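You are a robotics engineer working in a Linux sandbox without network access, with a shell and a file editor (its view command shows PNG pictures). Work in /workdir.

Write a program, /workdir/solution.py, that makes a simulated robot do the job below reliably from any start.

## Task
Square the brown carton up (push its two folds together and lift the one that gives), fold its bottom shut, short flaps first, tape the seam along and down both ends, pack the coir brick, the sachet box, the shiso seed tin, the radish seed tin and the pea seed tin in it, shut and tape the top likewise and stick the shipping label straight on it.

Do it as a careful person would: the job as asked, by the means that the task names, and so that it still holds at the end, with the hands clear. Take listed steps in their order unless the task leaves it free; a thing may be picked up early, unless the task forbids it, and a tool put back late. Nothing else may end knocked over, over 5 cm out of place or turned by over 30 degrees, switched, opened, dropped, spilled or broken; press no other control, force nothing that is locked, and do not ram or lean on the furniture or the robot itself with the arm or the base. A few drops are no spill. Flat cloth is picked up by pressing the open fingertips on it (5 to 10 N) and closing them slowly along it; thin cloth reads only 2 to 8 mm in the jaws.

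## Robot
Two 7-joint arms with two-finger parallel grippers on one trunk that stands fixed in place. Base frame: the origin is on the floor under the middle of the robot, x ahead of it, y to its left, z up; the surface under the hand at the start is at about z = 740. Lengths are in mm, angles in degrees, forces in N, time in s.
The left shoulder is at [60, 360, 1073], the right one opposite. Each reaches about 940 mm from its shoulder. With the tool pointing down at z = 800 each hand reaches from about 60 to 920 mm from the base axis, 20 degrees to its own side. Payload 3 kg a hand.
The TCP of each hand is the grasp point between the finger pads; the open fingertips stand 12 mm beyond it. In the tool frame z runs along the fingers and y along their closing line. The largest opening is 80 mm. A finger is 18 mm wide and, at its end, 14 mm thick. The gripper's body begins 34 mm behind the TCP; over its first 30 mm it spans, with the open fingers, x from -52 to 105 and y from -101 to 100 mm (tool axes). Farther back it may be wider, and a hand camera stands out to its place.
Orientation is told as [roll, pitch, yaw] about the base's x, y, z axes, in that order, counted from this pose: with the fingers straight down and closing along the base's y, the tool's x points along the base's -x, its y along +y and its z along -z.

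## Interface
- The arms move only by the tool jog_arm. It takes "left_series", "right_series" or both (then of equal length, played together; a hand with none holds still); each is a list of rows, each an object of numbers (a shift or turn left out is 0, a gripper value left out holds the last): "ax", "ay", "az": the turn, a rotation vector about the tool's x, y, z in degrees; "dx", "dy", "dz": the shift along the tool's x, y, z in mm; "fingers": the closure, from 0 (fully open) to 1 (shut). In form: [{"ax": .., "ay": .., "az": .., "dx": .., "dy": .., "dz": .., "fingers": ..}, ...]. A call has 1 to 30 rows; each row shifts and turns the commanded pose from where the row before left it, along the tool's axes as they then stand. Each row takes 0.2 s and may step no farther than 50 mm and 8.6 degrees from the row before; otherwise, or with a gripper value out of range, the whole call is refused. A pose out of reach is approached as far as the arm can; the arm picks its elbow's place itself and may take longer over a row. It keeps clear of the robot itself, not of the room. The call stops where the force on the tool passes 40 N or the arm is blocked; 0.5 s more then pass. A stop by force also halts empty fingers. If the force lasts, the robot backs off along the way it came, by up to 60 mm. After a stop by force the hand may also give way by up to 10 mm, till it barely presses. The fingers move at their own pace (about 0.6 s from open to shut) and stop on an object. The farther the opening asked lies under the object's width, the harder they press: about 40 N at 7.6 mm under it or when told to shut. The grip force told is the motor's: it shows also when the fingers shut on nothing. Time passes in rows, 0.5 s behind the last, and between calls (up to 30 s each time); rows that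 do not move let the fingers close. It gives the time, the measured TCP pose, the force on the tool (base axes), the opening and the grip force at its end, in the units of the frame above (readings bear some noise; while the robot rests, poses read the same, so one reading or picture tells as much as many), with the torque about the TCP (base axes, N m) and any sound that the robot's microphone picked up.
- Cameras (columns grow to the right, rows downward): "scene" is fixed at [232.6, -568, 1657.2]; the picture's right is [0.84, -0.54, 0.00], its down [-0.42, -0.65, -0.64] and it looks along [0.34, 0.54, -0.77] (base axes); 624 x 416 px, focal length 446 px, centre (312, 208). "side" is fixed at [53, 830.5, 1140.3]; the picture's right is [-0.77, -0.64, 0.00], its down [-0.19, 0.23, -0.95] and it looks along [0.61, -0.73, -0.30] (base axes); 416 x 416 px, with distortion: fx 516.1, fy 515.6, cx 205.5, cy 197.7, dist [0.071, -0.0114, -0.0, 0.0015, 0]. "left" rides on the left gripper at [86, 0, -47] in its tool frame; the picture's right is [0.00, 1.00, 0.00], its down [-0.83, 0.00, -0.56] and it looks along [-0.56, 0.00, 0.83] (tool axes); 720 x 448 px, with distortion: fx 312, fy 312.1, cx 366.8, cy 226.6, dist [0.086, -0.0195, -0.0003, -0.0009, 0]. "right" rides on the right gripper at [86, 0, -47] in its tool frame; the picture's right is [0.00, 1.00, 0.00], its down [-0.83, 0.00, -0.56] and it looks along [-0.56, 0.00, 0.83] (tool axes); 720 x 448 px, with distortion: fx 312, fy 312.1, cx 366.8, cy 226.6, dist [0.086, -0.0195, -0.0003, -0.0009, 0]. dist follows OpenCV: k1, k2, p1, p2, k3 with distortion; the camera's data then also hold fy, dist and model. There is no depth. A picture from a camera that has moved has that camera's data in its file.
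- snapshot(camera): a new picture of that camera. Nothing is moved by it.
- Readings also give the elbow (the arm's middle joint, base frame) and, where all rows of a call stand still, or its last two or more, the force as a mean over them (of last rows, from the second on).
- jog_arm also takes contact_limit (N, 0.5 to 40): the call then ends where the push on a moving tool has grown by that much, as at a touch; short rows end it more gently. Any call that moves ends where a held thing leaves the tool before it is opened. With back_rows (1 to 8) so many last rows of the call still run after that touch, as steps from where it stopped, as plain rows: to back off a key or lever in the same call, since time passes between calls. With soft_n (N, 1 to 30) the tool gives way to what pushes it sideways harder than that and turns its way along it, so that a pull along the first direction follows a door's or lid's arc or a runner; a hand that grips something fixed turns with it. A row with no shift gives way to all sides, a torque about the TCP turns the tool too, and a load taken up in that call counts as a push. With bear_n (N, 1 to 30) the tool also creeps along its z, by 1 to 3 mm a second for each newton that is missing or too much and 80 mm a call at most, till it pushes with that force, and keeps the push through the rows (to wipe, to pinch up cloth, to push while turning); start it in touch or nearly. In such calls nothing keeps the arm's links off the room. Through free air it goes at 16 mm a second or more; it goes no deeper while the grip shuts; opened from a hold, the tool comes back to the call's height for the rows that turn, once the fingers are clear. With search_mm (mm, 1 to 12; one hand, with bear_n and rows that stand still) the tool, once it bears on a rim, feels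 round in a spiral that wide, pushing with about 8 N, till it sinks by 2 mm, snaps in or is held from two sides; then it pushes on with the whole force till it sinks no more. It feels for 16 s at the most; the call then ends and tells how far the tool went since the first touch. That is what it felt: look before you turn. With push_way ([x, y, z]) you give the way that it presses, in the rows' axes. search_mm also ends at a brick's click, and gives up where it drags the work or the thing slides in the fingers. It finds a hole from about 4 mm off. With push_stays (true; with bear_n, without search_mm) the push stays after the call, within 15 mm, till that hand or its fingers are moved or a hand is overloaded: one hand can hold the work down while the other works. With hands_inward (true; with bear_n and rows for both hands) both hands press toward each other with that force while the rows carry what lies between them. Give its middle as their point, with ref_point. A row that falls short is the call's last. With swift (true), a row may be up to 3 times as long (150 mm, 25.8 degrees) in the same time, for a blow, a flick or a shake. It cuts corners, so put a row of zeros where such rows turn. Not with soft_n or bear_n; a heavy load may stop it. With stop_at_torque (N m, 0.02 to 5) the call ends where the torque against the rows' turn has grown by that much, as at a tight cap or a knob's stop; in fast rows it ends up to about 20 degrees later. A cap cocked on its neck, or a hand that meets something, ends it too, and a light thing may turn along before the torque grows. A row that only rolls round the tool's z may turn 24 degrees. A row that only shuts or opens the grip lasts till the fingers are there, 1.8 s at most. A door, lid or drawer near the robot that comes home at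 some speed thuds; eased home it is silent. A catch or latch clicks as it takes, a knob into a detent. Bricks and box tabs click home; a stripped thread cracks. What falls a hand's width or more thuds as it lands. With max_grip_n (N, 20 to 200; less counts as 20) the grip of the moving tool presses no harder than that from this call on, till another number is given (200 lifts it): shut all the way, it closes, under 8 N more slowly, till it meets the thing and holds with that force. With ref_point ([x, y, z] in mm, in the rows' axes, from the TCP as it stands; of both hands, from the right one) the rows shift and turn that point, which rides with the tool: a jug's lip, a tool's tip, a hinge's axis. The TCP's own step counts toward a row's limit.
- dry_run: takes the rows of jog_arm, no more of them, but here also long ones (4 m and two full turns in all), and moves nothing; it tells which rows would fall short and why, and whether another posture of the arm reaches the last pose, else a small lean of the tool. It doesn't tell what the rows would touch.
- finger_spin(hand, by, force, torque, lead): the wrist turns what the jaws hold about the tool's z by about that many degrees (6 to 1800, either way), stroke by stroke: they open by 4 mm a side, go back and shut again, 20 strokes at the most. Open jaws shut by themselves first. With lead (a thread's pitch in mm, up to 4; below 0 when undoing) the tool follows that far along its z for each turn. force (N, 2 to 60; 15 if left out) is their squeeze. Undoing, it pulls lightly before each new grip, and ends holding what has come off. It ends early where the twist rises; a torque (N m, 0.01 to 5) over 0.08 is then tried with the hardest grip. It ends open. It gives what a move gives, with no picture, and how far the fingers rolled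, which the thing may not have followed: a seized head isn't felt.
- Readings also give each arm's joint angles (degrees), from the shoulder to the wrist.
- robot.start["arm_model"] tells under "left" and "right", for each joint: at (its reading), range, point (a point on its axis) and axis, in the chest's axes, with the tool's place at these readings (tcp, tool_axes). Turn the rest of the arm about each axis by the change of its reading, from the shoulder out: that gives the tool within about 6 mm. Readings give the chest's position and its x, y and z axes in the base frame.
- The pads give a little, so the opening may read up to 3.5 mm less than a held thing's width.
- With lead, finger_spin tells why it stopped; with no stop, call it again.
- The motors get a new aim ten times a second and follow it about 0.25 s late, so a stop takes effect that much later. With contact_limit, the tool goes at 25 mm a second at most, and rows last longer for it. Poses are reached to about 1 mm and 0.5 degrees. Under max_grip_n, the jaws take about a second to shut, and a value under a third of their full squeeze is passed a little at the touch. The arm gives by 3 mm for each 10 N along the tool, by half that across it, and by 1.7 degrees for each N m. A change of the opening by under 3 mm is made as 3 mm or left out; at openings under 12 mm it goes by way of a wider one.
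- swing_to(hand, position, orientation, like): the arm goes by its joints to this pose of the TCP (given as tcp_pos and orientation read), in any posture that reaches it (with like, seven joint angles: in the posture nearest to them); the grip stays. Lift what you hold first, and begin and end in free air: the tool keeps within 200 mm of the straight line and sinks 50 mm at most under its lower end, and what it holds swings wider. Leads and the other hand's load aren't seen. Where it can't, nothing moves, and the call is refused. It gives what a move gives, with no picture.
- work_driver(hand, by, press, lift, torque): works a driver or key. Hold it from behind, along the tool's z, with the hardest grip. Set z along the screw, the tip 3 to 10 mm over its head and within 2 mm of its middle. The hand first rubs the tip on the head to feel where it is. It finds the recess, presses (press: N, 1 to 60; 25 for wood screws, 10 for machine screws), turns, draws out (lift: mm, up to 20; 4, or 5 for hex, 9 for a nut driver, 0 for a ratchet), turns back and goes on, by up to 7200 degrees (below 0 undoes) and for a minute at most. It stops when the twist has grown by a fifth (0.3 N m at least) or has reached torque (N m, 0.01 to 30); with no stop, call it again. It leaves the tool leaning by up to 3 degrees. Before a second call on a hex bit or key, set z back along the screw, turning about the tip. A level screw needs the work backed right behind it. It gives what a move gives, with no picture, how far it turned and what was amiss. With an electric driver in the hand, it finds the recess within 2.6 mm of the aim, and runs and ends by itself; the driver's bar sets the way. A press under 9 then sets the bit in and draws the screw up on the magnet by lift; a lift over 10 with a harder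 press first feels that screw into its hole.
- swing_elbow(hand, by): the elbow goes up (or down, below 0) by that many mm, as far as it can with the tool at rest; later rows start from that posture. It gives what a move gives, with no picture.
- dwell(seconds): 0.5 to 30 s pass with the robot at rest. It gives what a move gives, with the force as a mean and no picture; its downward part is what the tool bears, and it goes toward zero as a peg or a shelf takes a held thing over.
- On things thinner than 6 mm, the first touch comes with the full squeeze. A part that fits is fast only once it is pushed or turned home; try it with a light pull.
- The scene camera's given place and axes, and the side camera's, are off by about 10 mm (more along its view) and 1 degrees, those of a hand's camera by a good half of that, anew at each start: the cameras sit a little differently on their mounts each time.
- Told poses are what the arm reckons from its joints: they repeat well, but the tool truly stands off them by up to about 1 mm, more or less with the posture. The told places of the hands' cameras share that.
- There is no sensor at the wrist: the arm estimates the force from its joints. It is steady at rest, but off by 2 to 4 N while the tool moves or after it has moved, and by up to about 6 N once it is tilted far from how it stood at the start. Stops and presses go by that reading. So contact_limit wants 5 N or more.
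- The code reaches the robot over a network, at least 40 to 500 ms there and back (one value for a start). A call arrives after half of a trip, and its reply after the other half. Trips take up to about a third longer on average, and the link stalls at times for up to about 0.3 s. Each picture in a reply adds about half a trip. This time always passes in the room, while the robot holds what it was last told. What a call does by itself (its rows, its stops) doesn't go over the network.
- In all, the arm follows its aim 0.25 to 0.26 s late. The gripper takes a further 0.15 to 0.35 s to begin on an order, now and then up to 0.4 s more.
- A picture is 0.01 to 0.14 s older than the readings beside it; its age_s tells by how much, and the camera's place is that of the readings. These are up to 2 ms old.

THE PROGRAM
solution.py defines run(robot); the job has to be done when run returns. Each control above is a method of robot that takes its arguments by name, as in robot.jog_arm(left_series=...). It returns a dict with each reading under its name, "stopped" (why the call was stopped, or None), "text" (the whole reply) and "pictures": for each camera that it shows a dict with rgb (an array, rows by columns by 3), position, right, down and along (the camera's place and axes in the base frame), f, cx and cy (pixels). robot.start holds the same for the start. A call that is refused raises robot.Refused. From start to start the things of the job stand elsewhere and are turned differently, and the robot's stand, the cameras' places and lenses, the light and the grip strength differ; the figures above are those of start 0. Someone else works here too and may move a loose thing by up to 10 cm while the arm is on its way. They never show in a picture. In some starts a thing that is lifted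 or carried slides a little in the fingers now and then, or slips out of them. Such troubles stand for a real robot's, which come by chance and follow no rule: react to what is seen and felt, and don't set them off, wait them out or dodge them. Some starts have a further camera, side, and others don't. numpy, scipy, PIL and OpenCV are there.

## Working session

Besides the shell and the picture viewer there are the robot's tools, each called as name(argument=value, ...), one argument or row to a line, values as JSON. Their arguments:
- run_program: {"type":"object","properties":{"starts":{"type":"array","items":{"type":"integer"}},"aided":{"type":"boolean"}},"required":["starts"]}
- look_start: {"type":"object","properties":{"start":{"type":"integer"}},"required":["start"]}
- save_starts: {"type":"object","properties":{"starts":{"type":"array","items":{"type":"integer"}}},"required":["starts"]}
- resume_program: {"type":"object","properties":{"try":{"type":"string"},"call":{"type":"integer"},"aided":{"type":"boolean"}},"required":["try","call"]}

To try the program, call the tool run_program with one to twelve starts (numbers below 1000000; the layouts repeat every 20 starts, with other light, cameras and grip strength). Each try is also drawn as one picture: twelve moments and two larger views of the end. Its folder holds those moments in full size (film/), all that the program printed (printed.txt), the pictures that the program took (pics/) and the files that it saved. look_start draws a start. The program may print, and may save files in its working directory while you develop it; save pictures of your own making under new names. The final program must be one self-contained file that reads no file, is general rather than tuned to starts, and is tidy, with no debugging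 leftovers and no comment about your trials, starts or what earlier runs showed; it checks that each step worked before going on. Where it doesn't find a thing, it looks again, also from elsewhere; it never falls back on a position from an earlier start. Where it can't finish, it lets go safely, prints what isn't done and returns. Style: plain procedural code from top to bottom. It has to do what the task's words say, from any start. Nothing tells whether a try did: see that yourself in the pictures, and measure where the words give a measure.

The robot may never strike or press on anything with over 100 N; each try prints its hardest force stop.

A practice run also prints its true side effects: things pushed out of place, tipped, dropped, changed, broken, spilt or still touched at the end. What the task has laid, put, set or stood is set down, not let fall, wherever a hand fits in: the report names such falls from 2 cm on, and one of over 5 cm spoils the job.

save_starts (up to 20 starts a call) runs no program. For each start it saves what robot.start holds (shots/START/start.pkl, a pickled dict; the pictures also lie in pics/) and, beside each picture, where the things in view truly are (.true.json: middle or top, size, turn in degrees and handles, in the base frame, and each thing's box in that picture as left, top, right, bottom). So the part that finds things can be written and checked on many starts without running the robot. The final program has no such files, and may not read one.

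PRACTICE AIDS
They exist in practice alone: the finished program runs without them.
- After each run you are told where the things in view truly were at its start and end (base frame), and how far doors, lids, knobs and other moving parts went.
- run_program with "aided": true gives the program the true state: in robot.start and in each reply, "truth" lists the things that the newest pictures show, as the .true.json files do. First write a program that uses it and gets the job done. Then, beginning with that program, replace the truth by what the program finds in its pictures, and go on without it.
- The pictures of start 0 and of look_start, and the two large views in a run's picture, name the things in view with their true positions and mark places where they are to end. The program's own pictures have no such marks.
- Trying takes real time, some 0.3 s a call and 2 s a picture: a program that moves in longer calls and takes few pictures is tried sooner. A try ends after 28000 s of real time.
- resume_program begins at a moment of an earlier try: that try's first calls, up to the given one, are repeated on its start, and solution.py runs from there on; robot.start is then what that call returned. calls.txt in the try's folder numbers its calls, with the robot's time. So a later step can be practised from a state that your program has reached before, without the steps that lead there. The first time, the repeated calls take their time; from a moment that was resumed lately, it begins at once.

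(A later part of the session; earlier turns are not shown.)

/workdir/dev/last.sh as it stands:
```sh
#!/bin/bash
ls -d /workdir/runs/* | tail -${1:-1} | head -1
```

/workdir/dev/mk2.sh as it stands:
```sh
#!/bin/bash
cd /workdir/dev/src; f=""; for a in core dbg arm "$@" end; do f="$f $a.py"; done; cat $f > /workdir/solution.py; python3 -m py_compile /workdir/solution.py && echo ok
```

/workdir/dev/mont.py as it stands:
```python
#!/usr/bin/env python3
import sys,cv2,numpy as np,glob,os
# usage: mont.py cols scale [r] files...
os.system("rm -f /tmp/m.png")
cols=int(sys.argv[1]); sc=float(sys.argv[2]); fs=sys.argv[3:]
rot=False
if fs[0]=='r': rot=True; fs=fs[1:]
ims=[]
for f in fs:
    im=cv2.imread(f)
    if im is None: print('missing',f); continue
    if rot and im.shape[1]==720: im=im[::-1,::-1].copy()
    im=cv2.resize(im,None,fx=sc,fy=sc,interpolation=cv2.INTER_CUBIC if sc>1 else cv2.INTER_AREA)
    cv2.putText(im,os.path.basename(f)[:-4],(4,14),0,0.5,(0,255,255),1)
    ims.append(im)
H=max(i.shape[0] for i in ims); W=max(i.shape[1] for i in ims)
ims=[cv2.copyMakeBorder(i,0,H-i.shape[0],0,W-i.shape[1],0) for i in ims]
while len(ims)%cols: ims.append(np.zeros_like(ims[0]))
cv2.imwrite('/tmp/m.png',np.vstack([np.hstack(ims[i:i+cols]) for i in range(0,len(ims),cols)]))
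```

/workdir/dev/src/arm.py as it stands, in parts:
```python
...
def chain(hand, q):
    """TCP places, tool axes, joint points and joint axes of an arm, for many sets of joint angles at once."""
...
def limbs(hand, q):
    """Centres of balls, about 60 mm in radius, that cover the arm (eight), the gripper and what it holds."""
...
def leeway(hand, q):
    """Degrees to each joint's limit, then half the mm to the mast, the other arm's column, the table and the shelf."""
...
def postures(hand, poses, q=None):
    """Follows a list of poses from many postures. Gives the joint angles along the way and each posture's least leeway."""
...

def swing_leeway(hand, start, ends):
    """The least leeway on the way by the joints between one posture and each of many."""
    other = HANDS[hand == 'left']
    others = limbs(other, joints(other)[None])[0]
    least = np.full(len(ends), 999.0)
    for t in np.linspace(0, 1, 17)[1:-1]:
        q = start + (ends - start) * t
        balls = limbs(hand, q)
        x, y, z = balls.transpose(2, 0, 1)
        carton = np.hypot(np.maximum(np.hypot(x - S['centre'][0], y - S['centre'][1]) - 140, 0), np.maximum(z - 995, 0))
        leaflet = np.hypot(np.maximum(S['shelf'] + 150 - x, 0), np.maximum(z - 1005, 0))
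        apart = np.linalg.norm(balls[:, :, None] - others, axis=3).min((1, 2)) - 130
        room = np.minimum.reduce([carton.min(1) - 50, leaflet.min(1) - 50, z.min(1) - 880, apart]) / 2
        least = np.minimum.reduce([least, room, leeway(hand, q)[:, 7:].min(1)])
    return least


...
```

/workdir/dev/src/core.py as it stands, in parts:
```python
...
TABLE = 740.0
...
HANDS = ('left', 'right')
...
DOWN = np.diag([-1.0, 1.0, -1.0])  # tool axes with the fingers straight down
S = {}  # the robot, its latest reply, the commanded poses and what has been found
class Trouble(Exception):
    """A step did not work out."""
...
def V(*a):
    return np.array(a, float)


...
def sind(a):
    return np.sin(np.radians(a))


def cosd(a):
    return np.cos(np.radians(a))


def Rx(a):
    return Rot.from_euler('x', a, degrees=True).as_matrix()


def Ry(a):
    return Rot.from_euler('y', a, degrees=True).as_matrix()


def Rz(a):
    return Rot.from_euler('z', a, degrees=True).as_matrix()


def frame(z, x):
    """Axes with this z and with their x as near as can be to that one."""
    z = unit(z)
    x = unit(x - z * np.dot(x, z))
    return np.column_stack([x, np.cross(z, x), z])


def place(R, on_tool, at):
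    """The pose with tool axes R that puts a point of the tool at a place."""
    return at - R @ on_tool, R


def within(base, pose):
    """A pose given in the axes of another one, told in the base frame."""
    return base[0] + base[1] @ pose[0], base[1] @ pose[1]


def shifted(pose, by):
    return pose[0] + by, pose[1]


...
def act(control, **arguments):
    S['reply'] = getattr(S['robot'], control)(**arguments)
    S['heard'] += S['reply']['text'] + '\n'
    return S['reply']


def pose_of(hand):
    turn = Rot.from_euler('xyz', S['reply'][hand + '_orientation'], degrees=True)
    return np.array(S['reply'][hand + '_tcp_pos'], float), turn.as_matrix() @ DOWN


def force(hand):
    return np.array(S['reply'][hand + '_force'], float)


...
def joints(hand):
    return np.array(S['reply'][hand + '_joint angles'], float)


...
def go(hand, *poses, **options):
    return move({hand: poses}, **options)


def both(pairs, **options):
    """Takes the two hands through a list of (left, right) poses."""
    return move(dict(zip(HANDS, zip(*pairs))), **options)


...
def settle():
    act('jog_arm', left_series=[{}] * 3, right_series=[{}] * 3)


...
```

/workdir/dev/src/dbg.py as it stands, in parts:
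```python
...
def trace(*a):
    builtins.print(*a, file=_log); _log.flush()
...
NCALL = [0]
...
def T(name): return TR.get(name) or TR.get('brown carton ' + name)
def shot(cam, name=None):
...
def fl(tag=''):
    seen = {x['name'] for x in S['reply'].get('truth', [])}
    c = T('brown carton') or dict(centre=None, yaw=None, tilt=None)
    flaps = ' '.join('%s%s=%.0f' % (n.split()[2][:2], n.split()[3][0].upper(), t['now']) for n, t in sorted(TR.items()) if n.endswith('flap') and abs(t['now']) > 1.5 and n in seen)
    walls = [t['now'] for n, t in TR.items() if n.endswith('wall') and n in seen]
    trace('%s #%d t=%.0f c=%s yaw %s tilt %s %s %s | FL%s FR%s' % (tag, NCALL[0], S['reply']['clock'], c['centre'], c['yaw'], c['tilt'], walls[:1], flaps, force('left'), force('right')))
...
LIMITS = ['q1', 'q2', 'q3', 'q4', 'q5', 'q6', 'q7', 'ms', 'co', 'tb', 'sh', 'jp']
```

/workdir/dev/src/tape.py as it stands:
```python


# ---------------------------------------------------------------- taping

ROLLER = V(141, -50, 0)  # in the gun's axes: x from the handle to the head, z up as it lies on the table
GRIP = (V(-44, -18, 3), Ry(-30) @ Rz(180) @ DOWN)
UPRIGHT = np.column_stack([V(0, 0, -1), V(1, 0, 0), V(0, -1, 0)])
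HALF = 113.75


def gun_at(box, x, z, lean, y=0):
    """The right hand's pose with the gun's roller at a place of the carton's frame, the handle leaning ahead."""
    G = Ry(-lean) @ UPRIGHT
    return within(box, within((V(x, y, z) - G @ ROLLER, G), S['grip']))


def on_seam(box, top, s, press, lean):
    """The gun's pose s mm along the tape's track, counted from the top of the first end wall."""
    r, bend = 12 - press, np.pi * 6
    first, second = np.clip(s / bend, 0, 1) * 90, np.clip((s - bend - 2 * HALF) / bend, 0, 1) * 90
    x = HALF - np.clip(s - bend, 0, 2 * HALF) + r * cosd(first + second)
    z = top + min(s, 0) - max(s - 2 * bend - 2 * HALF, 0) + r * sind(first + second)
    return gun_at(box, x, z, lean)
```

```bash
cd /workdir/dev/src; mkdir -p old; mv t[1-8].py old/; cp arm.py carry.py tape.py old/
python3 - <<'EOF'
s = open('core.py').read()
s = s.replace('''def frame(z, x):''', '''def nearest(angle, to, period):
    """The same angle, give or take whole periods, as near as can be to another."""
    return angle - period * np.round((angle - to) / period)


def frame(z, x):''')
s = s.replace('''def shifted(pose, by):''', '''def flat(at, heading):
    return np.array(at, float), Rz(heading)


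def shifted(pose, by):''')
open('core.py', 'w').write(s)
s = open('arm.py').read()
i = s.index('def swing_leeway')
s = s[:i] + '''def room(hand, q):
    """Half the mm that each posture keeps from the carton, the leaflet, the low things and the other arm."""
    other = HANDS[hand == 'left']
    balls = limbs(hand, q)
    x, y, z = balls.transpose(2, 0, 1)
    carton = np.hypot(np.maximum(np.hypot(x - S['centre'][0], y - S['centre'][1]) - 140, 0), np.maximum(z - 995, 0))
    leaflet = np.hypot(np.maximum(S['shelf'] + 150 - x, 0), np.maximum(z - 1005, 0))
    apart = np.linalg.norm(balls[:, :, None] - limbs(other, joints(other)[None])[0], axis=3).min((1, 2))
    return np.minimum.reduce([carton.min(1) - 50, leaflet.min(1) - 50, z.min(1) - 880, apart - 130]) / 2


def swing_leeway(hand, start, ends):
    """The least leeway on the way by the joints between one posture and each of many."""
    stages = [start + (ends - start) * t for t in np.linspace(0, 1, 17)[1:-1]]
    return np.min([np.minimum(room(hand, q), leeway(hand, q)[:, 7:].min(1)) for q in stages], 0)


def swing(hand, q):
    """Takes an arm to a posture along the straight way of its joints, in short swings. Tells whether it got there."""
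    start = joints(hand)
    count = int(np.ceil(abs(q - start).max() / 45))
    for step in np.linspace(start, q, count + 1)[1:]:
        p, R = (part[0] for part in chain(hand, step[None])[:2])
        turn = Rot.from_matrix(R @ DOWN).as_euler('xyz', degrees=True)
        try:
            stopped = act('swing_to', hand=hand, position=p.tolist(), orientation=turn.tolist(), like=step.tolist())['stopped']
        except S['robot'].Refused as e:
            trace('   refused', step.round(), p.round(), str(e)[:100])
            continue
        trace('   swung', step.round(), '->', joints(hand).round(), p.round())
        S[hand] = pose_of(hand)
        if stopped:
            raise Trouble(stopped)
        if abs(joints(hand) - step).max() > 60:
            break
    return abs(joints(hand) - q).max() < 25


def swings_to(hand, q, seed):
    """The postures to pass on the way to posture q, in one swing or two, and the least leeway on that way."""
    now = joints(hand)
    single = swing_leeway(hand, now, q[None])[0]
    if single > 12 and not seed:
        return [q], single
    low, high = np.transpose(S['model'][hand]['range'])
    detours = np.random.default_rng(seed).normal(0, 22, (400, 7))
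    halts = np.clip((now + q) / 2 + detours, low + 15, high - 15)
    least = np.minimum(swing_leeway(hand, now, halts), swing_leeway(hand, q, halts))
    best = np.argmax(np.minimum(least, 15) - 0.05 * np.linalg.norm(detours, axis=1))
    return ([halts[best], q], least[best]) if seed or least[best] > single + 3 else ([q], single)


def ready(hand, poses):
    """Brings a hand through free air to the first of these poses, in a posture from which it can follow them all."""
    for attempt in range(4):
        now = joints(hand)
        clear = room(hand, postures(hand, [S[hand], poses[0]], now[None])[0][0])
        direct = postures(hand, [S[hand]] + poses, now[None])[1]
        trace('ready', hand, 'direct %.0f/%s clear %.0f (%.0f %.0f)' % (direct.min(), LIMITS[direct.argmin()], clear.min(), clear[0], clear[-1]))
        direct = direct.min() if clear.min() > min(clear[0], clear[-1], 5) - 10 else -50
        if direct > 12:
            break
        way, least = postures(hand, poses)
        trace('   best %.0f/%s' % (least.min(1).max(), LIMITS[least[least.min(1).argmax()].argmin()]))
        first, along = way[:, 0], least.min(1)
        merit = np.minimum(along, 20) - 0.012 * abs(first - now).sum(1)
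        plans = []
        for i in np.argsort(-merit):
            if along[i] > direct + 2 and len(plans) < 5 and all(abs(first[i] - plan[1][-1]).max() > 25 for plan in plans):
                halts, free = swings_to(hand, first[i], attempt)
                plans.append((min(merit[i], free + 5) - len(halts), halts, free))
        if not plans:
            break
        merit, halts, free = max(plans, key=lambda plan: plan[0])
        trace('   plan', round(merit), len(halts), round(free))
        if free > -10 and all(swing(hand, q) for q in halts):
            break
    go(hand, poses[0])


def ready_both(pairs):
    for hand, poses in zip(HANDS, zip(*pairs)):
        ready(hand, list(poses))
'''
open('arm.py', 'w').write(s)
EOF
cat > square.py <<'EOF'


# ---------------------------------------------------------------- squaring the carton

def on_folds(sheet, long_slope, short_slope, hinge_y, hinge_z, squeeze):
    """Both hands' poses with a finger's side on each fold, the two lower walls sloping up from the crease between them."""
    angle = long_slope + short_slope
    gap = 3 * sind(angle / 2) - 1 - squeeze
    overlap, steepest = np.interp(angle, [45, 90], [7, 16]), np.interp(angle, [45, 90], [44, 40])
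    left = V(0, hinge_y + 220 * cosd(long_slope) + gap, hinge_z + 220 * sind(long_slope))
    right = V(0, hinge_y - 150 * cosd(short_slope) - gap, hinge_z + 150 * sind(short_slope))
    leans = min(np.interp(angle, [20, 70], [0, 12]), steepest - short_slope), max(-3, long_slope - steepest)
    return [within(sheet, place(Rx(lean) @ Rz(-90 * side) @ DOWN, V(-9, 0, 12 - overlap), fold))
            for lean, side, fold in zip(leans, (1, -1), (left, right))]


def opened_by(sheet, angle):
    long_slope = np.interp(angle, [2, 12, 25, 45, 135], [2, 11, 20, 30, 85])
    return on_folds(sheet, long_slope, angle - long_slope, np.interp(angle, [20, 60], [-110, 15]), np.interp(angle, [12, 25], [8, 16]),
                    np.interp(angle, [6, 12, 20, 30, 45], [11, 7, 4, 3, 2]))


def square_up():
    """Pushes the two folds together, lifts them and opens the carton past square, so that it stays a tube."""
    sheet = find_sheet()
    opening = [opened_by(sheet, angle) for angle in [3, 4.5, 6, 8, 10, 12, 14.5, 17, 20, 23, 26] + list(range(30, 136, 5))]
    easing = [on_folds(sheet, 85 - 3 * t, 50 - 40 * t, 15, 16 - 9 * t, 2 + 2 * t) for t in np.linspace(0, 1, 9)[1:]]
    ready_both([on_folds(sheet, 0.5, 0.5, -110, 200, -8), on_folds(sheet, 0.5, 0.5, -110, 8, -8)] + opening[::5] + easing[::4])
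    both([on_folds(sheet, 0.5, 0.5, -110, 60, -8)], opening=48)
    both([on_folds(sheet, 0.5, 0.5, -110, 8, -8)], mm=15)
    both([on_folds(sheet, 0.5, 0.5, -110, 8, 11)], mm=3); fl('pushed')
    both(opening, mm=8); watch('opened')
    both(easing, mm=8); watch('eased')
    aside = sheet[1] @ V(0, 1, 0)
    both([(shifted(S['left'], 45 * aside), shifted(S['right'], -15 * aside))], mm=5); watch('let go')
    both([(shifted(S['left'], 60 * aside + V(0, 0, 60)), shifted(S['right'], -100 * aside + V(0, 0, 230)))]); watch('free')
    S['centre'] = within(sheet, flat(V(0, -55, -TABLE), 0))[0]
EOF
cat > carry.py <<'EOF'


# ---------------------------------------------------------------- moving the carton between both hands

HALF_LENGTH, HALF_WIDTH = 113.75, 78.5  # outside
BOTTOM_UP, UPRIGHT = 918.75, 847.0  # the height of the face that is on top


def clamp(centre, heading, roll, tilt, half):
    """Both hands' poses with their fingertips half mm to either side of a place. At roll 0 the cameras are underneath."""
    pair = []
    for side in (1, -1):
        R = Rz(heading) @ Ry(roll) @ frame(V(0, -side * cosd(tilt), -sind(tilt)), V(0, 0, -1))
        pair.append(place(R, V(0, 0, 12), centre + Rz(heading) @ V(0, side * (half + 9 * sind(tilt)), 0)))
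    return pair


def clamp_way(stations, tilt, half):
    """Clamp poses in short steps through a list of (centre, heading, roll)."""
    way = []
    for a, b in zip(stations, stations[1:]):
        count = int(max(np.linalg.norm(b[0] - a[0]) / 20, abs(b[1] - a[1]) / 5, abs(b[2] - a[2]) / 5, 1))
        way += [clamp(*(u + (v - u) * (k + 1) / count for u, v in zip(a, b)), tilt, half) for k in range(count)]
    return way


def carry(stations):
    """Takes the carton between the fingertips of both hands and carries it through a list of (grip centre, heading, roll)."""
    first, last = stations[0], stations[-1]
    half = HALF_WIDTH - 2.5
    way = clamp_way(stations, 0, half)
    before = [clamp(first[0] + V(0, 0, 120), *first[1:], 0, half + 90), clamp(*first, 0, half + 30)]
    after = [clamp(*last, 0, half + 20), clamp(last[0] + V(0, 0, 120), *last[1:], 0, half + 90)]
    ready_both(before + way[::3] + after)
    both(before[1:], opening=64)
    both([clamp(*first, 0, half)], mm=4)
    settle(); watch('clamped')
    both(way[:-1], mm=20, deg=5); watch('carried')
    both(way[-1:], mm=3); watch('down')
    both(after[:1], mm=5); watch('open')
    both(after[1:])


def stand_bottom_up():
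    """Tips the tube, whose bottom faces the robot, on to its top flaps at the work spot."""
    centre, heading = find_tube()
    grip, end = V(*centre[:2], 900), S['spot'] + V(46.5, 0, 0)
    carry([(grip, heading, 90), (grip + V(0, 0, 60), heading, 90), (end + V(-15, 0, 955), 0, 135),
           (end + V(0, 0, 900), 0, 180), (end + V(0, 0, 875), 0, 180), (end + V(0, 0, 865), 0, 180)])
    S['centre'], S['heading'], S['top'] = S['spot'], 0, BOTTOM_UP


def turn_over():
    """Turns the carton from its top flaps on to an end, and from there on to its taped bottom."""
    centre, heading = find_carton()
    heading = nearest(heading, 0, 180)
    grip, spot = centre + Rz(heading) @ V(-46, 0, 892), S['spot']
    carry([(grip, heading, 0), (grip + V(0, 0, 70), heading, 10), (spot + V(0, 0, 980), 0, 45), (spot + V(50, 0, 945), 0, 80),
           (spot + V(60, 0, 912), 0, 90), (spot + V(60, 0, 900), 0, 90)])
    carry([(spot + V(0, 0, 900), 0, 90), (spot + V(0, 0, 940), 0, 100), (spot + V(25, 0, 940), 0, 135), (spot + V(46, 0, 880), 0, 175),
           (spot + V(46, 0, 838), 0, 180), (spot + V(46, 0, 826), 0, 180)])
    S['centre'], S['heading'], S['top'] = spot, 0, UPRIGHT


def swivel(by):
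    """Slides the carton round between the sides of both hands' fingers, by its long walls or by its ends."""
    centre, heading = find_carton()
    facing = nearest(heading, -by / 2, 90)
    half = HALF_WIDTH if abs(nearest(facing - heading, 0, 180)) < 45 else HALF_LENGTH
    height = V(0, 0, S['top'] - 28)
    first, last = (centre + height, facing, 0), (S['spot'] + height, facing + by + nearest(S['heading'] - heading, 0, 180), 0)
    way = clamp_way([first, last], 78, half)
    before = [clamp(first[0] + V(0, 0, 110), *first[1:], 70, half + 40), clamp(*first, 78, half + 15)]
    after = [clamp(*last, 78, half + 15), clamp(last[0] + V(0, 0, 110), *last[1:], 70, half + 40)]
    ready_both(before + way[::3] + after)
    both(before[1:], opening=80, mm=20)
    both([clamp(*first, 78, half)], mm=4); watch('caged')
    both(way, mm=15, deg=5); watch('turned')
    both([clamp(*last, 78, half - 2.5)], mm=2)
    settle(); watch('squeezed')
    both(after[:1], mm=5); watch('open')
    both(after[1:])
    S['centre'], S['heading'] = S['spot'], S['heading'] + by
EOF
cat > flaps.py <<'EOF'


# ---------------------------------------------------------------- flaps

def on_flaps(box, short, angle, reach, lean, face=1, off=V(0, 0, 0)):
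    """Both hands' poses with a fingertip on each long or short flap, reach mm from its hinge.

    The angle is 0 for a flap that stands straight up and 90 for a shut one. The fingers are on the flaps' outer
    faces, or with face -1 on their inner ones, and the hands lean outward."""
    pair, up = [], V(0, 0, 1)
    for side in (1, -1):
        out = side * (V(1, 0, 0) if short else V(0, 1, 0))
        hinge = (112 * out + (S['top'] - 5.75) * up if short else 77 * out + (S['top'] - 1.75) * up) + off[0] * out + off[2] * up
        R = frame(-out * sind(lean) - up * cosd(lean), out)
        along, normal = up * cosd(angle) - out * sind(angle), face * (out * cosd(angle) + up * sind(angle))
        if face == 1 and angle < -lean:
            pose = place(R, V(-10.75, 0, reach - 63), hinge + 75 * along)
        else:
            pose = place(R, V(0, 0, 12), hinge + reach * along + (1.75 + 9 * abs(R[:, 0] @ normal)) * normal)
        pair.append(within(box, pose))
    return pair


def work_flaps(before, stroke, after):
    ready_both(before + stroke[::3] + after)
    both(before[1:], opening=0, mm=15)
    both(stroke, mm=8); watch('pushed')
    both(after, mm=15); watch('left')


def splay_long_flaps(to):
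    box = flat(*find_carton(0))
    angles = np.arange(0, to - 1, -7.5)
    work_flaps([on_flaps(box, False, 0, 100, 12, -1, V(-8, 0, 0)), on_flaps(box, False, 0, 60, 12, -1, V(-8, 0, 0))],
               [on_flaps(box, False, angle, 60, np.interp(angle, [-40, 0], [0, 12]), -1) for angle in angles],
               [on_flaps(box, False, angle, 60, 0, -1) for angle in (to + 25, to + 55)] + [on_flaps(box, False, -60, 60, 0, -1, V(40, 0, 70))])


def fold_short_flaps():
    """Folds the short flaps far into the carton, so that they spring back no farther than level."""
    box = flat(*find_carton(0))
    stroke = [on_flaps(box, True, angle, np.interp(angle, [30, 90, 150], [60, 44, 35]), 14) for angle in np.arange(0, 156, 7.75)]
    work_flaps([on_flaps(box, True, 0, 100, 14, 1, V(12, 0, 0)), on_flaps(box, True, 0, 60, 14, 1, V(12, 0, 0))], stroke,
               stroke[-2:8:-3] + [on_flaps(box, True, 70, 50, 14, 1, V(10, 0, 70))])


def fold_long_flaps(start):
    box = flat(*find_carton(0))
    stroke = [on_flaps(box, False, angle, np.interp(angle, [30, 90], [60, 42]), 30) for angle in np.arange(90, start, -7.5)[::-1]]
    work_flaps([on_flaps(box, False, start, 60, 30, 1, V(50, 0, 90)), on_flaps(box, False, start, 60, 30, 1, V(16, 0, 0))], stroke,
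               stroke[-2:-10:-3] + [on_flaps(box, False, 20, 60, 30, 1, V(60, 0, 40))])
EOF
cat > aid.py <<'EOF'


# ---------------------------------------------------------------- truth stand-ins
def watch(tag):
    shot('scene'); a = list(S['reply']['truth']); shot('side', 'w%03d' % NCALL[0]); S['reply']['truth'] = a + S['reply']['truth']; fl(tag)
def glance():
    shot('scene')
    for c in ('left', 'right', 'side'): shot(c)
def find_sheet():
    glance(); c = T('brown carton')
    return flat(V(*c['centre'][:2], TABLE), nearest(c['yaw'] + 90, 0, 180))
def find_tube():
    glance(); c = T('brown carton'); h = nearest(c['yaw'] + 90, 0, 180)
    return V(*c['centre'][:2], 0) - Rz(h) @ V(0, 77, 0), h
def find_carton(expect=None):
    glance(); c = T('brown carton'); h = nearest(c['yaw'], S['heading'] if expect is None else expect, 180)
    p = V(*c['centre'][:2], 0); side = np.sign((Rz(h).T @ (p - S['centre']))[1])
    S['centre'] = p - Rz(h) @ V(0, side * 77, 0)
    trace('carton', S['centre'], h)
    return S['centre'], h
def survey():
    glance()
    S['label'] = V(*T('shipping label')['centre']); S['shelf'] = S['label'][0] + 45
    gy = T('red tape gun')['centre'][1] if T('red tape gun') else -251
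    S['spot'] = V(np.clip(560, S['label'][0] - 70, S['label'][0] + 15), gy + 250, 0); S['centre'] = S['spot']
    S['heading'] = 0; S['top'] = BOTTOM_UP
    trace('spot', S['spot'])
EOF
cat > t9.py <<'EOF'
def trial():
    survey()
    square_up()
    stand_bottom_up()
    splay_long_flaps(-90)
    fold_short_flaps()
    fold_long_flaps(-50)
    swivel(-50)
    swivel(90)
    swivel(90)
EOF
../mk2.sh square carry flaps aid t9
```

```text
ok
```

run_program(
  starts=[16],
  aided=true,
)

```text
start 16: the program ran to its end; ended at 174 s after 103 calls; force stops 1, the hardest at 44 N; side effects: kit carton is still touched; kit carton back is still touched; kit carton back bottom is still touched; kit carton front bottom is still touched; picture: runs/066_start16/film.png
truly, at the start (base frame, mm): brown carton middle [560.0, 105.0, 742.0], turned -90.0 degrees; coir brick middle [514.0, 429.0, 763.0], turned 44.0 degrees; brown carton inside top [515.0, 105.0, 818.0], turned -90.0 degrees; sachet box middle [606.0, 323.0, 761.0], turned 37.0 degrees; shiso seed tin middle [691.0, 368.0, 766.0], turned 33.0 degrees; radish seed tin middle [631.0, 438.0, 766.0], turned 43.0 degrees; pea seed tin middle [571.0, 507.0, 766.0], turned 53.0 degrees; shipping label middle [622.0, -400.0, 815.0], turned -90.0 degrees; brown carton back bottom flap middle [471.0, -45.0, 751.0], turned to 0.0 degrees (shut 90.0, open 0.0); brown carton right bottom flap middle [475.0, -80.0, 744.0], turned to -0.0 degrees (shut 90.0, open 0.0); brown carton back wall middle [560.0, -45.0, 751.0], turned to 178.0 degrees (shut 90.0, open 0.0); brown carton right wall middle [560.0, -80.0, 744.0], turned to 2.0 degrees (shut 90.0, open 0.0); picking board middle [595.0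, 406.0, 743.0], turned 41.0 degrees; brown carton back top flap middle [649.0, -45.0, 751.0], turned to 0.0 degrees (shut 90.0, open 0.0); brown carton right top flap middle [645.0, -80.0, 744.0], turned to -0.0 degrees (shut 90.0, open 0.0); brown carton front bottom flap middle [471.0, 105.0, 742.0], turned to 0.0 degrees (shut 90.0, open 0.0)
truly, at the end (base frame, mm): brown carton middle [571.0, 74.0, 931.0], turned -179.0 degrees; coir brick middle [514.0, 429.0, 763.0], turned 44.0 degrees; brown carton inside top [574.0, -2.0, 976.0], turned -179.0 degrees; sachet box middle [606.0, 323.0, 761.0], turned 37.0 degrees; shiso seed tin middle [691.0, 368.0, 766.0], turned 33.0 degrees; radish seed tin middle [631.0, 438.0, 766.0], turned 43.0 degrees; pea seed tin middle [571.0, 507.0, 766.0], turned 53.0 degrees; shipping label middle [622.0, -400.0, 815.0], turned -90.0 degrees; brown carton back bottom flap middle [569.0, -91.0, 1018.0], turned to -18.4 degrees (shut 90.0, open 0.0); brown carton front bottom flap middle [573.0, 87.0, 1017.0], turned to -19.4 degrees (shut 90.0, open 0.0); brown carton back wall middle [567.0, -80.0, 931.0], turned to 93.0 degrees (shut 90.0, open 0.0); brown carton right bottom flap middle [496.0, -6.0, 984.0], turned to 82.5 degrees (shut 90.0, open 0.0); brown carton back top flap middle [566.0, -79.0, 843.0], turned to 0.6 degrees (shut 90.0, open 0.0); brown carton front top flap middle [570.0, 73.0, 842.0], turned to 0.8 degrees (shut 90.0, open 0.0); brown carton right wall middle [458.0, -5.0, 933.0], turned to 87.0 degrees (shut 90.0, open 0.0); brown carton right top flap middle [456.0, -6.0, 848.0], turned to 0.0 degrees (shut 90.0, open 0.0)
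truly, parts that move: brown carton back bottom flap turns from 90 (shut) to 0 (open) degrees: 0 at the start, -88.4 to 0 on the way, -18.4 at the end; brown carton right bottom flap turns from 90 (shut) to 0 (open) degrees: -0 at the start, -0 to 151 on the way, 82.5 at the end; brown carton back wall turns from 90 (shut) to 0 (open) degrees: 178 at the start, 45 to 178 on the way, 93 at the end; brown carton right wall turns from 90 (shut) to 0 (open) degrees: 2 at the start, 2 to 135 on the way, 87 at the end; brown carton back top flap turns from 90 (shut) to 0 (open) degrees: 0 at the start, 0 to 0.6 on the way, 0.6 at the end; brown carton right top flap turns from 90 (shut) to 0 (open) degrees: -0 at the start, -0 to -0 on the way, 0 at the end; brown carton front bottom flap turns from 90 (shut) to 0 (open) degrees: 0 at the start, -89.1 to 0 on the way, -19.4 at the end; brown carton left wall turns from 90 (shut) to 0 (open) degrees: 2 at the start, 2 to 135.1 on the way, 88.6 at the end
```

```bash
cd /workdir; d=$(dev/last.sh); echo $d; cat $d/log.txt | cut -c1-200
```

```text
/workdir/runs/066_start16
spot [560.  -1.   0.]
ready left direct 28/q4 clear 21 (76 21)
ready right direct 39/tb clear -23 (-5 -11)
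   best 39/tb
   plan 9 2 6
   swung [  4. -20.  -4. 123.  -1.  53.   9.] -> [  4. -19.  -4. 122.  -2.  53.   9.] [ 590. -363. 1240.]
   swung [-21. -37. -12. 113.  -3.  56. -16.] -> [-21. -37. -12. 113.  -3.  55. -16.] [ 412. -641. 1471.]
   swung [-24. -12.  18. 120. -10.  51. -36.] -> [-24. -12.  19. 120. -10.  51. -36.] [ 618. -429. 1195.]
   swung [-27.  12.  49. 128. -16.  47. -57.] -> [-25.  11.  47. 128. -16.  46. -58.] [ 560. -171.  947.]
pushed #17 t=26 c=[561.0, 105.0, 742.0] yaw -90.0 tilt 0 [178.0]  | FL[ 0.  26.6  3.7] FR[ -0.1 -28.3   4.9]
opened #22 t=42 c=[561.0, 138.0, 857.0] yaw -99.0 tilt 88 [45.0]  | FL[ 0.1 15.9 15.9] FR[  0.2 -14.6 -14.7]
eased #25 t=47 c=[560.0, 139.0, 852.0] yaw -91.0 tilt 84 [83.2]  | FL[-2.1  1.3 23.9] FR[-0.6  0.1  7.6]
let go #28 t=51 c=[560.0, 162.0, 848.0] yaw -90.0 tilt 72 [108.0]  | FL[0.7 1.4 6.7] FR[-0.5  3.6  8.5]
free #31 t=54 c=[560.0, 162.0, 847.0] yaw -90.0 tilt 72 [108.4]  | FL[ 2.  -0.7  0. ] FR[-1.  -0.5  0.1]
ready left direct 20/tb clear 20 (20 30)
ready right direct 8/q2 clear -2 (16 -2)
   best 20/tb
   plan 17 2 16
   swung [-102.   47.   88.  129.    6.   45.  -60.] -> [-102.   47.   88.  129.    6.   45.  -60.] [ 598. -433. 1026.]
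   swung [-133.   41.   89.  124.   33.   56.  -56.] -> [-133.   41.   89.  124.   32.   56.  -55.] [ 499. -691. 1096.]
   swung [-99.  52.  86. 128.  42.  46. -49.] -> [-99.  52.  86. 128.  42.  46. -49.] [ 622. -409. 1068.]
   swung [-65.  63.  83. 132.  53.  35. -42.] -> [-65.  63.  83. 132.  53.  35. -43.] [ 560.  -93. 1020.]
clamped #46 t=79 c=[561.0, 158.0, 853.0] yaw -90.0 tilt 86 [93.8]  | FL[ 0.1 10.   4.3] FR[ -0.5 -12.2   9. ]
carried #49 t=86 c=[557.0, 75.0, 874.0] yaw -180.0 tilt 90 [89.5]  | FL[0.4 6.5 0.9] FR[-0.2 -5.3  2.8]
down #52 t=89 c=[557.0, 75.0, 866.0] yaw -180.0 tilt 90 [89.6]  | FL[-0.1  6.8  4.6] FR[ 0.1 -5.9  7.7]
open #55 t=92 c=[557.0, 75.0, 866.0] yaw -180.0 tilt 90 [89.8]  | FL[-1.2 -1.4 -0.3] FR[-0.6  1.5  1.9]
carton [557.  -2.   0.] 0.0
ready left direct 38/sh clear -10 (15 9)
   best 45/sh
   plan 15 2 16
   swung [ -7.  -2. -13. 119.  71.  83.   6.] -> [-13.  -2.  -7. 119.  71.  83.   6.] [ 614.  368. 1182.]
   swung [-10. -28. -28. 118.  55.  76. -23.] -> [ -9. -29. -29. 118.  55.  75. -22.] [ 480.  558. 1377.]
   swung [  6. -12. -10. 119.  34.  62. -46.] -> [  4. -12.  -9. 119.  34.  62. -46.] [ 603.  325. 1198.]
   swung [ 21.   5.   8. 120.  13.  49. -69.] -> [ 20.   5.   9. 120.  12.  49. -69.] [ 557.   59. 1029.]
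ready right direct 38/sh clear -10 (14 3)
   best 45/sh
   plan 15 2 13
   swung [-70.  34.  63.  97.  34.  36.  31.] -> [-70.  35.  64.  97.  33.  35.  31.] [ 783. -525. 1148.]
   swung [-57.  26.  69. 109.  12.  42. -11.] -> [-58.  27.  70. 109.  11.  42. -11.] [ 713. -237. 1099.]
   swung [-43.  18.  75. 120.  -9.  49. -54.] -> [-43.  17.  74. 121.  -8.  49. -55.] [ 557.  -63. 1029.]
pushed #73 t=126 c=[557.0, 74.0, 866.0] yaw -179.0 tilt 90 [90.7] baB=-88 frB=-89 | FL[ 2.4 -2.3  4.8] FR[-0.2  2.9  4.5]
left #76 t=130 c=[558.0, 74.0, 866.0] yaw -179.0 tilt 90 [90.8] baB=-47 frB=-47 | FL[ 1.5 -1.1  0.2] FR[ 0.2  0.  -0.5]
carton [559.3  -3.    0. ] 1.0
ready left direct 25/sh clear 7 (15 7)
ready right direct 37/q4 clear 7 (13 7)
pushed #87 t=149 c=[559.0, 74.0, 866.0] yaw -179.0 tilt 90 [91.1] frB=-55 leB=150 riB=151 | FL[-6.4 -1.8  8. ] FR[4.7 1.  5.2]
left #90 t=153 c=[559.0, 74.0, 866.0] yaw -179.0 tilt 90 [91.4] baB=-47 frB=-47 leB=83 riB=83 | FL[ 0.2  0.7 -0.3] FR[ 0.8 -0.5  0. ]
carton [560.3  -3.    0. ] 1.0
ready left direct 32/sh clear 2 (2 24)
ready right direct 36/q4 clear 2 (2 29)
   #99 t=172 ['stops so far: 1, the hardest at 44 N', 'stopped in row 3 (right hand): the force on the tool passed its limit at 44 N (the readings are from after the stop); the commanded pose is now t
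TROUBLE stopped in row 3 (right hand): the force on the tool passed its limit at 44 N (the readings are from after the stop); the commanded pose is now the measured one
 qL [  9.   6.  15. 128.  41.  40. -95.] qR [-28.  10.  51. 128.  32.  39. -92.]
 #99 t=172 c=[571.0, 74.0, 930.0] yaw -179.0 tilt 90 [93.6] baB=-18 frB=-20 leB=82 riB=82 | FL[ 0.2  3.6 -0.7] FR[-0.2 -3.8 -1.1]
left [563.7  89.1 987.4] [-0.2, -29.9, -88.2]
right [566.8 -94.9 987.9] [0.0, -29.4, 90.3]
```

```bash
cd /workdir; d=$(dev/last.sh); ls $d/w*.png | head -20; python3 dev/mont.py 4 1 $(ls $d/w*.png | head -8)
```

```text
/workdir/runs/066_start16/w021.png
/workdir/runs/066_start16/w024.png
/workdir/runs/066_start16/w027.png
/workdir/runs/066_start16/w030.png
/workdir/runs/066_start16/w045.png
/workdir/runs/066_start16/w048.png
/workdir/runs/066_start16/w051.png
/workdir/runs/066_start16/w054.png
/workdir/runs/066_start16/w072.png
/workdir/runs/066_start16/w075.png
/workdir/runs/066_start16/w086.png
/workdir/runs/066_start16/w089.png
```

View /tmp/m.png

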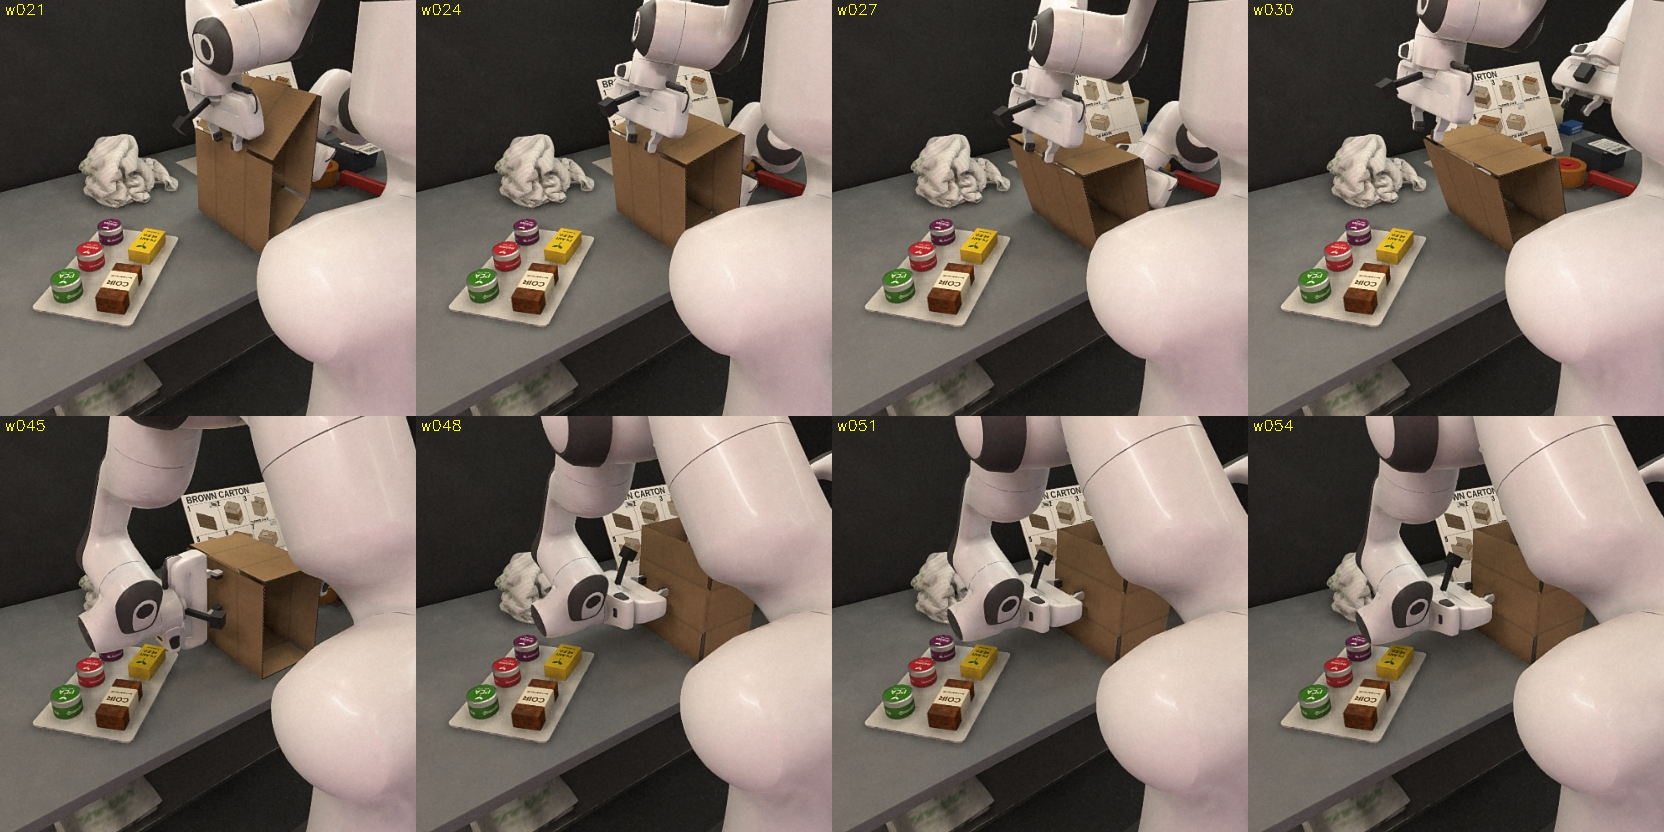

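```bash
cd /workdir/dev/src; python3 - <<'EOF'
s = open('arm.py').read()
s = s.replace('''        clear = room(hand, postures(hand, [S[hand], poses[0]], now[None])[0][0])
        direct = postures(hand, [S[hand]] + poses, now[None])[1]
        trace('ready', hand, 'direct %.0f/%s clear %.0f (%.0f %.0f)' % (direct.min(), LIMITS[direct.argmin()], clear.min(), clear[0], clear[-1]))
        direct = direct.min() if clear.min() > min(clear[0], clear[-1], 5) - 10 else -50
''', '''        direct = postures(hand, [S[hand]] + poses, now[None])[1]
        trace('ready', hand, 'direct %.0f/%s' % (direct.min(), LIMITS[direct.argmin()]))
        direct = direct.min()
''')
open('arm.py', 'w').write(s)
EOF
cat > t10.py <<'EOF'
def state(tag):
    shot('scene'); a = list(S['reply']['truth']); shot('side', 'w%03d' % NCALL[0]); S['reply']['truth'] = a + S['reply']['truth']
    c = V(*T('brown carton')['centre']); seen = {x['name'][13:] for x in S['reply']['truth']}
    trace(tag, 'front', c[1:], [(n, T(n)['pivot'][1:], T(n)['now']) for n in ('back wall', 'right wall', 'left wall') if n in seen], 'L', pose_of('left')[0][1:], force('left')[1:], 'R', pose_of('right')[0][1:], force('right')[1:])
def trial():
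    survey(); sheet = find_sheet()
    both([on_folds(sheet, 0.5, 0.5, -110, 200, -8)], opening=48)
    both([on_folds(sheet, 0.5, 0.5, -110, 8, -8)], mm=15)
    both([on_folds(sheet, 0.5, 0.5, -110, 8, 11)], mm=3); fl('pushed')
    both([opened_by(sheet, angle) for angle in [3, 4.5, 6, 8, 10, 12, 14.5, 17, 20, 23, 26] + list(range(30, 61, 5))], mm=8); state('60')
    for a in (75, 90, 105, 120, 130):
        both([opened_by(sheet, a - 5), opened_by(sheet, a)], mm=8); state(a)
    act('dwell', seconds=4); state('held')
    for t in np.linspace(0, 1, 9)[1:]:
        both([on_folds(sheet, 82 - 0 * t, 48 - 40 * t, 15, max(16 - 40 * t, 5), 2)], mm=8); state(t)
EOF
../mk2.sh square carry flaps aid t10
```

```text
ok
```

run_program(
  starts=[16],
  aided=true,
)

```text
start 16: the program ran to its end; ended at 64 s after 57 calls; force stops 0; side effects: kit carton is still touched; kit carton right is still touched; kit carton back is still touched; picture: runs/067_start16/film.png
truly, at the start (base frame, mm): brown carton middle [560.0, 105.0, 742.0], turned -90.0 degrees; coir brick middle [514.0, 429.0, 763.0], turned 44.0 degrees; brown carton inside top [515.0, 105.0, 818.0], turned -90.0 degrees; sachet box middle [606.0, 323.0, 761.0], turned 37.0 degrees; shiso seed tin middle [691.0, 368.0, 766.0], turned 33.0 degrees; radish seed tin middle [631.0, 438.0, 766.0], turned 43.0 degrees; pea seed tin middle [571.0, 507.0, 766.0], turned 53.0 degrees; shipping label middle [622.0, -400.0, 815.0], turned -90.0 degrees; brown carton back bottom flap middle [471.0, -45.0, 751.0], turned to 0.0 degrees (shut 90.0, open 0.0); brown carton right bottom flap middle [475.0, -80.0, 744.0], turned to -0.0 degrees (shut 90.0, open 0.0); brown carton back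 wall middle [560.0, -45.0, 751.0], turned to 178.0 degrees (shut 90.0, open 0.0); brown carton right wall middle [560.0, -80.0, 744.0], turned to 2.0 degrees (shut 90.0, open 0.0); picking board middle [595.0, 406.0, 743.0], turned 41.0 degrees; brown carton back top flap middle [649.0, -45.0, 751.0], turned to 0.0 degrees (shut 90.0, open 0.0); brown carton right top flap middle [645.0, -80.0, 744.0], turned to -0.0 degrees (shut 90.0, open 0.0); brown carton front bottom flap middle [471.0, 105.0, 742.0], turned to 0.0 degrees (shut 90.0, open 0.0)
truly, at the end (base frame, mm): brown carton middle [560.0, 138.0, 852.0], turned -90.0 degrees; coir brick middle [514.0, 429.0, 763.0], turned 44.0 degrees; brown carton inside top [516.0, 62.0, 862.0], turned -90.0 degrees; sachet box middle [606.0, 323.0, 761.0], turned 37.0 degrees; shiso seed tin middle [691.0, 368.0, 766.0], turned 33.0 degrees; radish seed tin middle [631.0, 438.0, 766.0], turned 43.0 degrees; pea seed tin middle [571.0, 507.0, 766.0], turned 53.0 degrees; shipping label middle [622.0, -400.0, 815.0], turned -90.0 degrees; brown carton right wall middle [560.0, 48.0, 757.0], turned to 94.7 degrees (shut 90.0, open 0.0); brown carton left wall middle [560.0, 78.0, 979.0], turned to 94.7 degrees (shut 90.0, open 0.0); brown carton right top flap middle [645.0, 48.0, 757.0], turned to 0.0 degrees (shut 90.0, open 0.0); brown carton right bottom flap middle [475.0, 48.0, 757.0], turned to -0.0 degrees (shut 90.0, open 0.0); brown carton left top flap middle [645.0, 78.0, 979.0], turned to 0.0 degrees (shut 90.0, open 0.0); brown carton left bottom flap middle [475.0, 78.0, 979.0], turned to 0.0 degrees (shut 90.0, open 0.0); brown carton back wall middle [560.0, -12.0, 885.0], turned to 85.3 degrees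 (shut 90.0, open 0.0); brown carton back top flap middle [649.0, -12.0, 885.0], turned to 0.0 degrees (shut 90.0, open 0.0)
truly, parts that move: brown carton back bottom flap turns from 90 (shut) to 0 (open) degrees: 0 at the start, 0 to 0 on the way, 0 at the end; brown carton right bottom flap turns from 90 (shut) to 0 (open) degrees: -0 at the start, -0 to -0 on the way, -0 at the end; brown carton back wall turns from 90 (shut) to 0 (open) degrees: 178 at the start, 45 to 178 on the way, 85.3 at the end; brown carton right wall turns from 90 (shut) to 0 (open) degrees: 2 at the start, 2 to 135 on the way, 94.7 at the end; brown carton back top flap turns from 90 (shut) to 0 (open) degrees: 0 at the start, 0 to 0 on the way, 0 at the end; brown carton right top flap turns from 90 (shut) to 0 (open) degrees: -0 at the start, -0 to 0.1 on the way, 0 at the end; brown carton front bottom flap turns from 90 (shut) to 0 (open) degrees: 0 at the start, 0 to 0 on the way, 0 at the end; brown carton left wall turns from 90 (shut) to 0 (open) degrees: 2 at the start, 2 to 135 on the way, 94.7 at the end
```

```bash
cd /workdir; d=$(dev/last.sh); echo $d; cat $d/log.txt | cut -c1-260
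```

```text
/workdir/runs/067_start16
spot [560.  -1.   0.]
pushed #11 t=14 c=[560.0, 105.0, 742.0] yaw -90.0 tilt 0 [178.0]  | FL[ 1.1 26.8  2.7] FR[  0.  -26.1   3.1]
60 front [206. 814.] [('back wall', [-17.0, 805.0], 116.9), ('right wall', [120.0, 745.0], 63.1), ('left wall', [152.0, 945.0], 63.1)] L [297.4 898.3] [ 1.8 -0.1] R [-28.2 811.3] [-3.4 -1.9]
75 front [195. 824.] [('back wall', [-10.0, 817.0], 102.1), ('right wall', [121.0, 743.0], 77.9), ('left wall', [136.0, 982.0], 77.9)] L [274.2 920.5] [3.  0.5] R [-21.7 821. ] [-1.6 -1.6]
90 front [181. 834.] [('back wall', [-1.0, 829.0], 86.7), ('right wall', [121.0, 742.0], 93.3), ('left wall', [116.0, 1016.0], 93.3)] L [246.8 940.6] [5.4 6. ] R [-14.  831.6] [-5.1  1. ]
105 front [165. 843.] [('back wall', [9.0, 842.0], 70.8), ('right wall', [121.0, 742.0], 109.2), ('left wall', [94.0, 1045.0], 109.2)] L [215.7 956.9] [5.3 5.9] R [ -4.3 841.8] [-0.9 -0.3]
120 front [147. 848.] [('back wall', [22.0, 854.0], 54.1), ('right wall', [121.0, 742.0], 125.9), ('left wall', [70.0, 1069.0], 125.9)] L [181.4 967.2] [1.9 4.5] R [  7.9 852.5] [-1.8  0.7]
130 front [137. 851.] [('back wall', [30.0, 859.0], 45.0), ('right wall', [123.0, 741.0], 135.0), ('left wall', [54.0, 1077.0], 135.0)] L [159.8 971.2] [5.5 5.9] R [ 13.6 858.2] [-6.1 -2.4]
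held front [137. 851.] [('back wall', [30.0, 859.0], 45.0), ('right wall', [123.0, 741.0], 135.0), ('left wall', [54.0, 1077.0], 135.0)] L [159.6 971.2] [5.1 5.4] R [ 13.5 858. ] [-5.7 -1.7]
0.125 front [137. 851.] [('back wall', [19.0, 850.0], 50.2), ('right wall', [123.0, 742.0], 129.8), ('left wall', [42.0, 1068.0], 129.8)] L [157.1 972.1] [ 3.  15.7] R [  6.3 844.8] [-0.6  1.5]
0.25 front [137. 851.] [('back wall', [8.0, 838.0], 56.8), ('right wall', [123.0, 742.0], 123.2), ('left wall', [33.0, 1057.0], 123.2)] L [157.9 972.7] [ 2.7 23.5] R [ -1.9 830.2] [-0.5  1.7]
0.375 front [138. 851.] [('back wall', [-1.0, 827.0], 62.5), ('right wall', [123.0, 742.0], 117.5), ('left wall', [26.0, 1045.0], 117.5)] L [158.4 973.2] [ 2.9 26.8] R [ -9.6 818.6] [-0.2  2.1]
0.5 front [138. 851.] [('back wall', [-8.0, 817.0], 67.7), ('right wall', [123.0, 742.0], 112.3), ('left wall', [20.0, 1035.0], 112.3)] L [157.8 973.7] [ 3.2 26.5] R [-15.7 806.9] [-1.6  2. ]
0.625 front [138. 851.] [('back wall', [-14.0, 805.0], 72.7), ('right wall', [122.0, 742.0], 107.3), ('left wall', [14.0, 1023.0], 107.3)] L [158.  973.8] [ 3.3 26.4] R [-21.7 795.3] [-0.8  2.7]
0.75 front [138. 851.] [('back wall', [-19.0, 793.0], 77.8), ('right wall', [122.0, 743.0], 102.2), ('left wall', [9.0, 1011.0], 102.2)] L [158. 974.] [ 3.7 27.1] R [-26.3 783. ] [0.  1.1]
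0.875 front [138. 852.] [('back wall', [-23.0, 782.0], 82.6), ('right wall', [122.0, 743.0], 97.4), ('left wall', [5.0, 1000.0], 97.4)] L [158.  974.1] [ 3.2 27.3] R [-29.1 770.5] [-0.7  2. ]
1.0 front [138. 852.] [('back wall', [-25.0, 775.0], 85.3), ('right wall', [122.0, 743.0], 94.8), ('left wall', [5.0, 993.0], 94.8)] L [158.2 974.4] [ 4.1 26.3] R [-30.7 764.5] [ 4.6 19.7]
```

```bash
cd /workdir/dev/src; python3 - <<'EOF'
s = open('square.py').read()
s = s.replace("np.interp(angle, [45, 90], [7, 16]), np.interp(angle, [45, 90], [44, 40])", "np.interp(angle, [12, 60], [7, 14]), 42")
s = s.replace("np.interp(angle, [12, 25], [8, 16])", "np.interp(angle, [12, 30], [8, 4])")
open('square.py', 'w').write(s)
s = open('t10.py').read()
s = s.replace("list(range(30, 61, 5))], mm=8); state('60')", "[30]], mm=8); state('30')").replace("(75, 90, 105, 120, 130)", "(45, 60, 75, 90, 105, 120, 130, 135)")
s = s.replace("np.linspace(0, 1, 9)[1:]", "np.linspace(0, 1, 5)[1:]").replace("82 - 0 * t, 48 - 40 * t, 15, max(16 - 40 * t, 5), 2)], mm=8); state(t)", """85 - 3 * u, 50 - 38 * u, 15, 4, 2) for u in (t - .125, t)], mm=8); state(t)
    aside = sheet[1] @ V(0, 1, 0)
    both([(shifted(S['left'], 45 * aside), shifted(S['right'], -25 * aside))], mm=5); state('let go')
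    both([(shifted(S['left'], 60 * aside + V(0, 0, 60)), shifted(S['right'], -100 * aside + V(0, 0, 230)))]); state('free')""")
open('t10.py', 'w').write(s)
EOF
../mk2.sh square carry flaps aid t10
```

```text
ok
```

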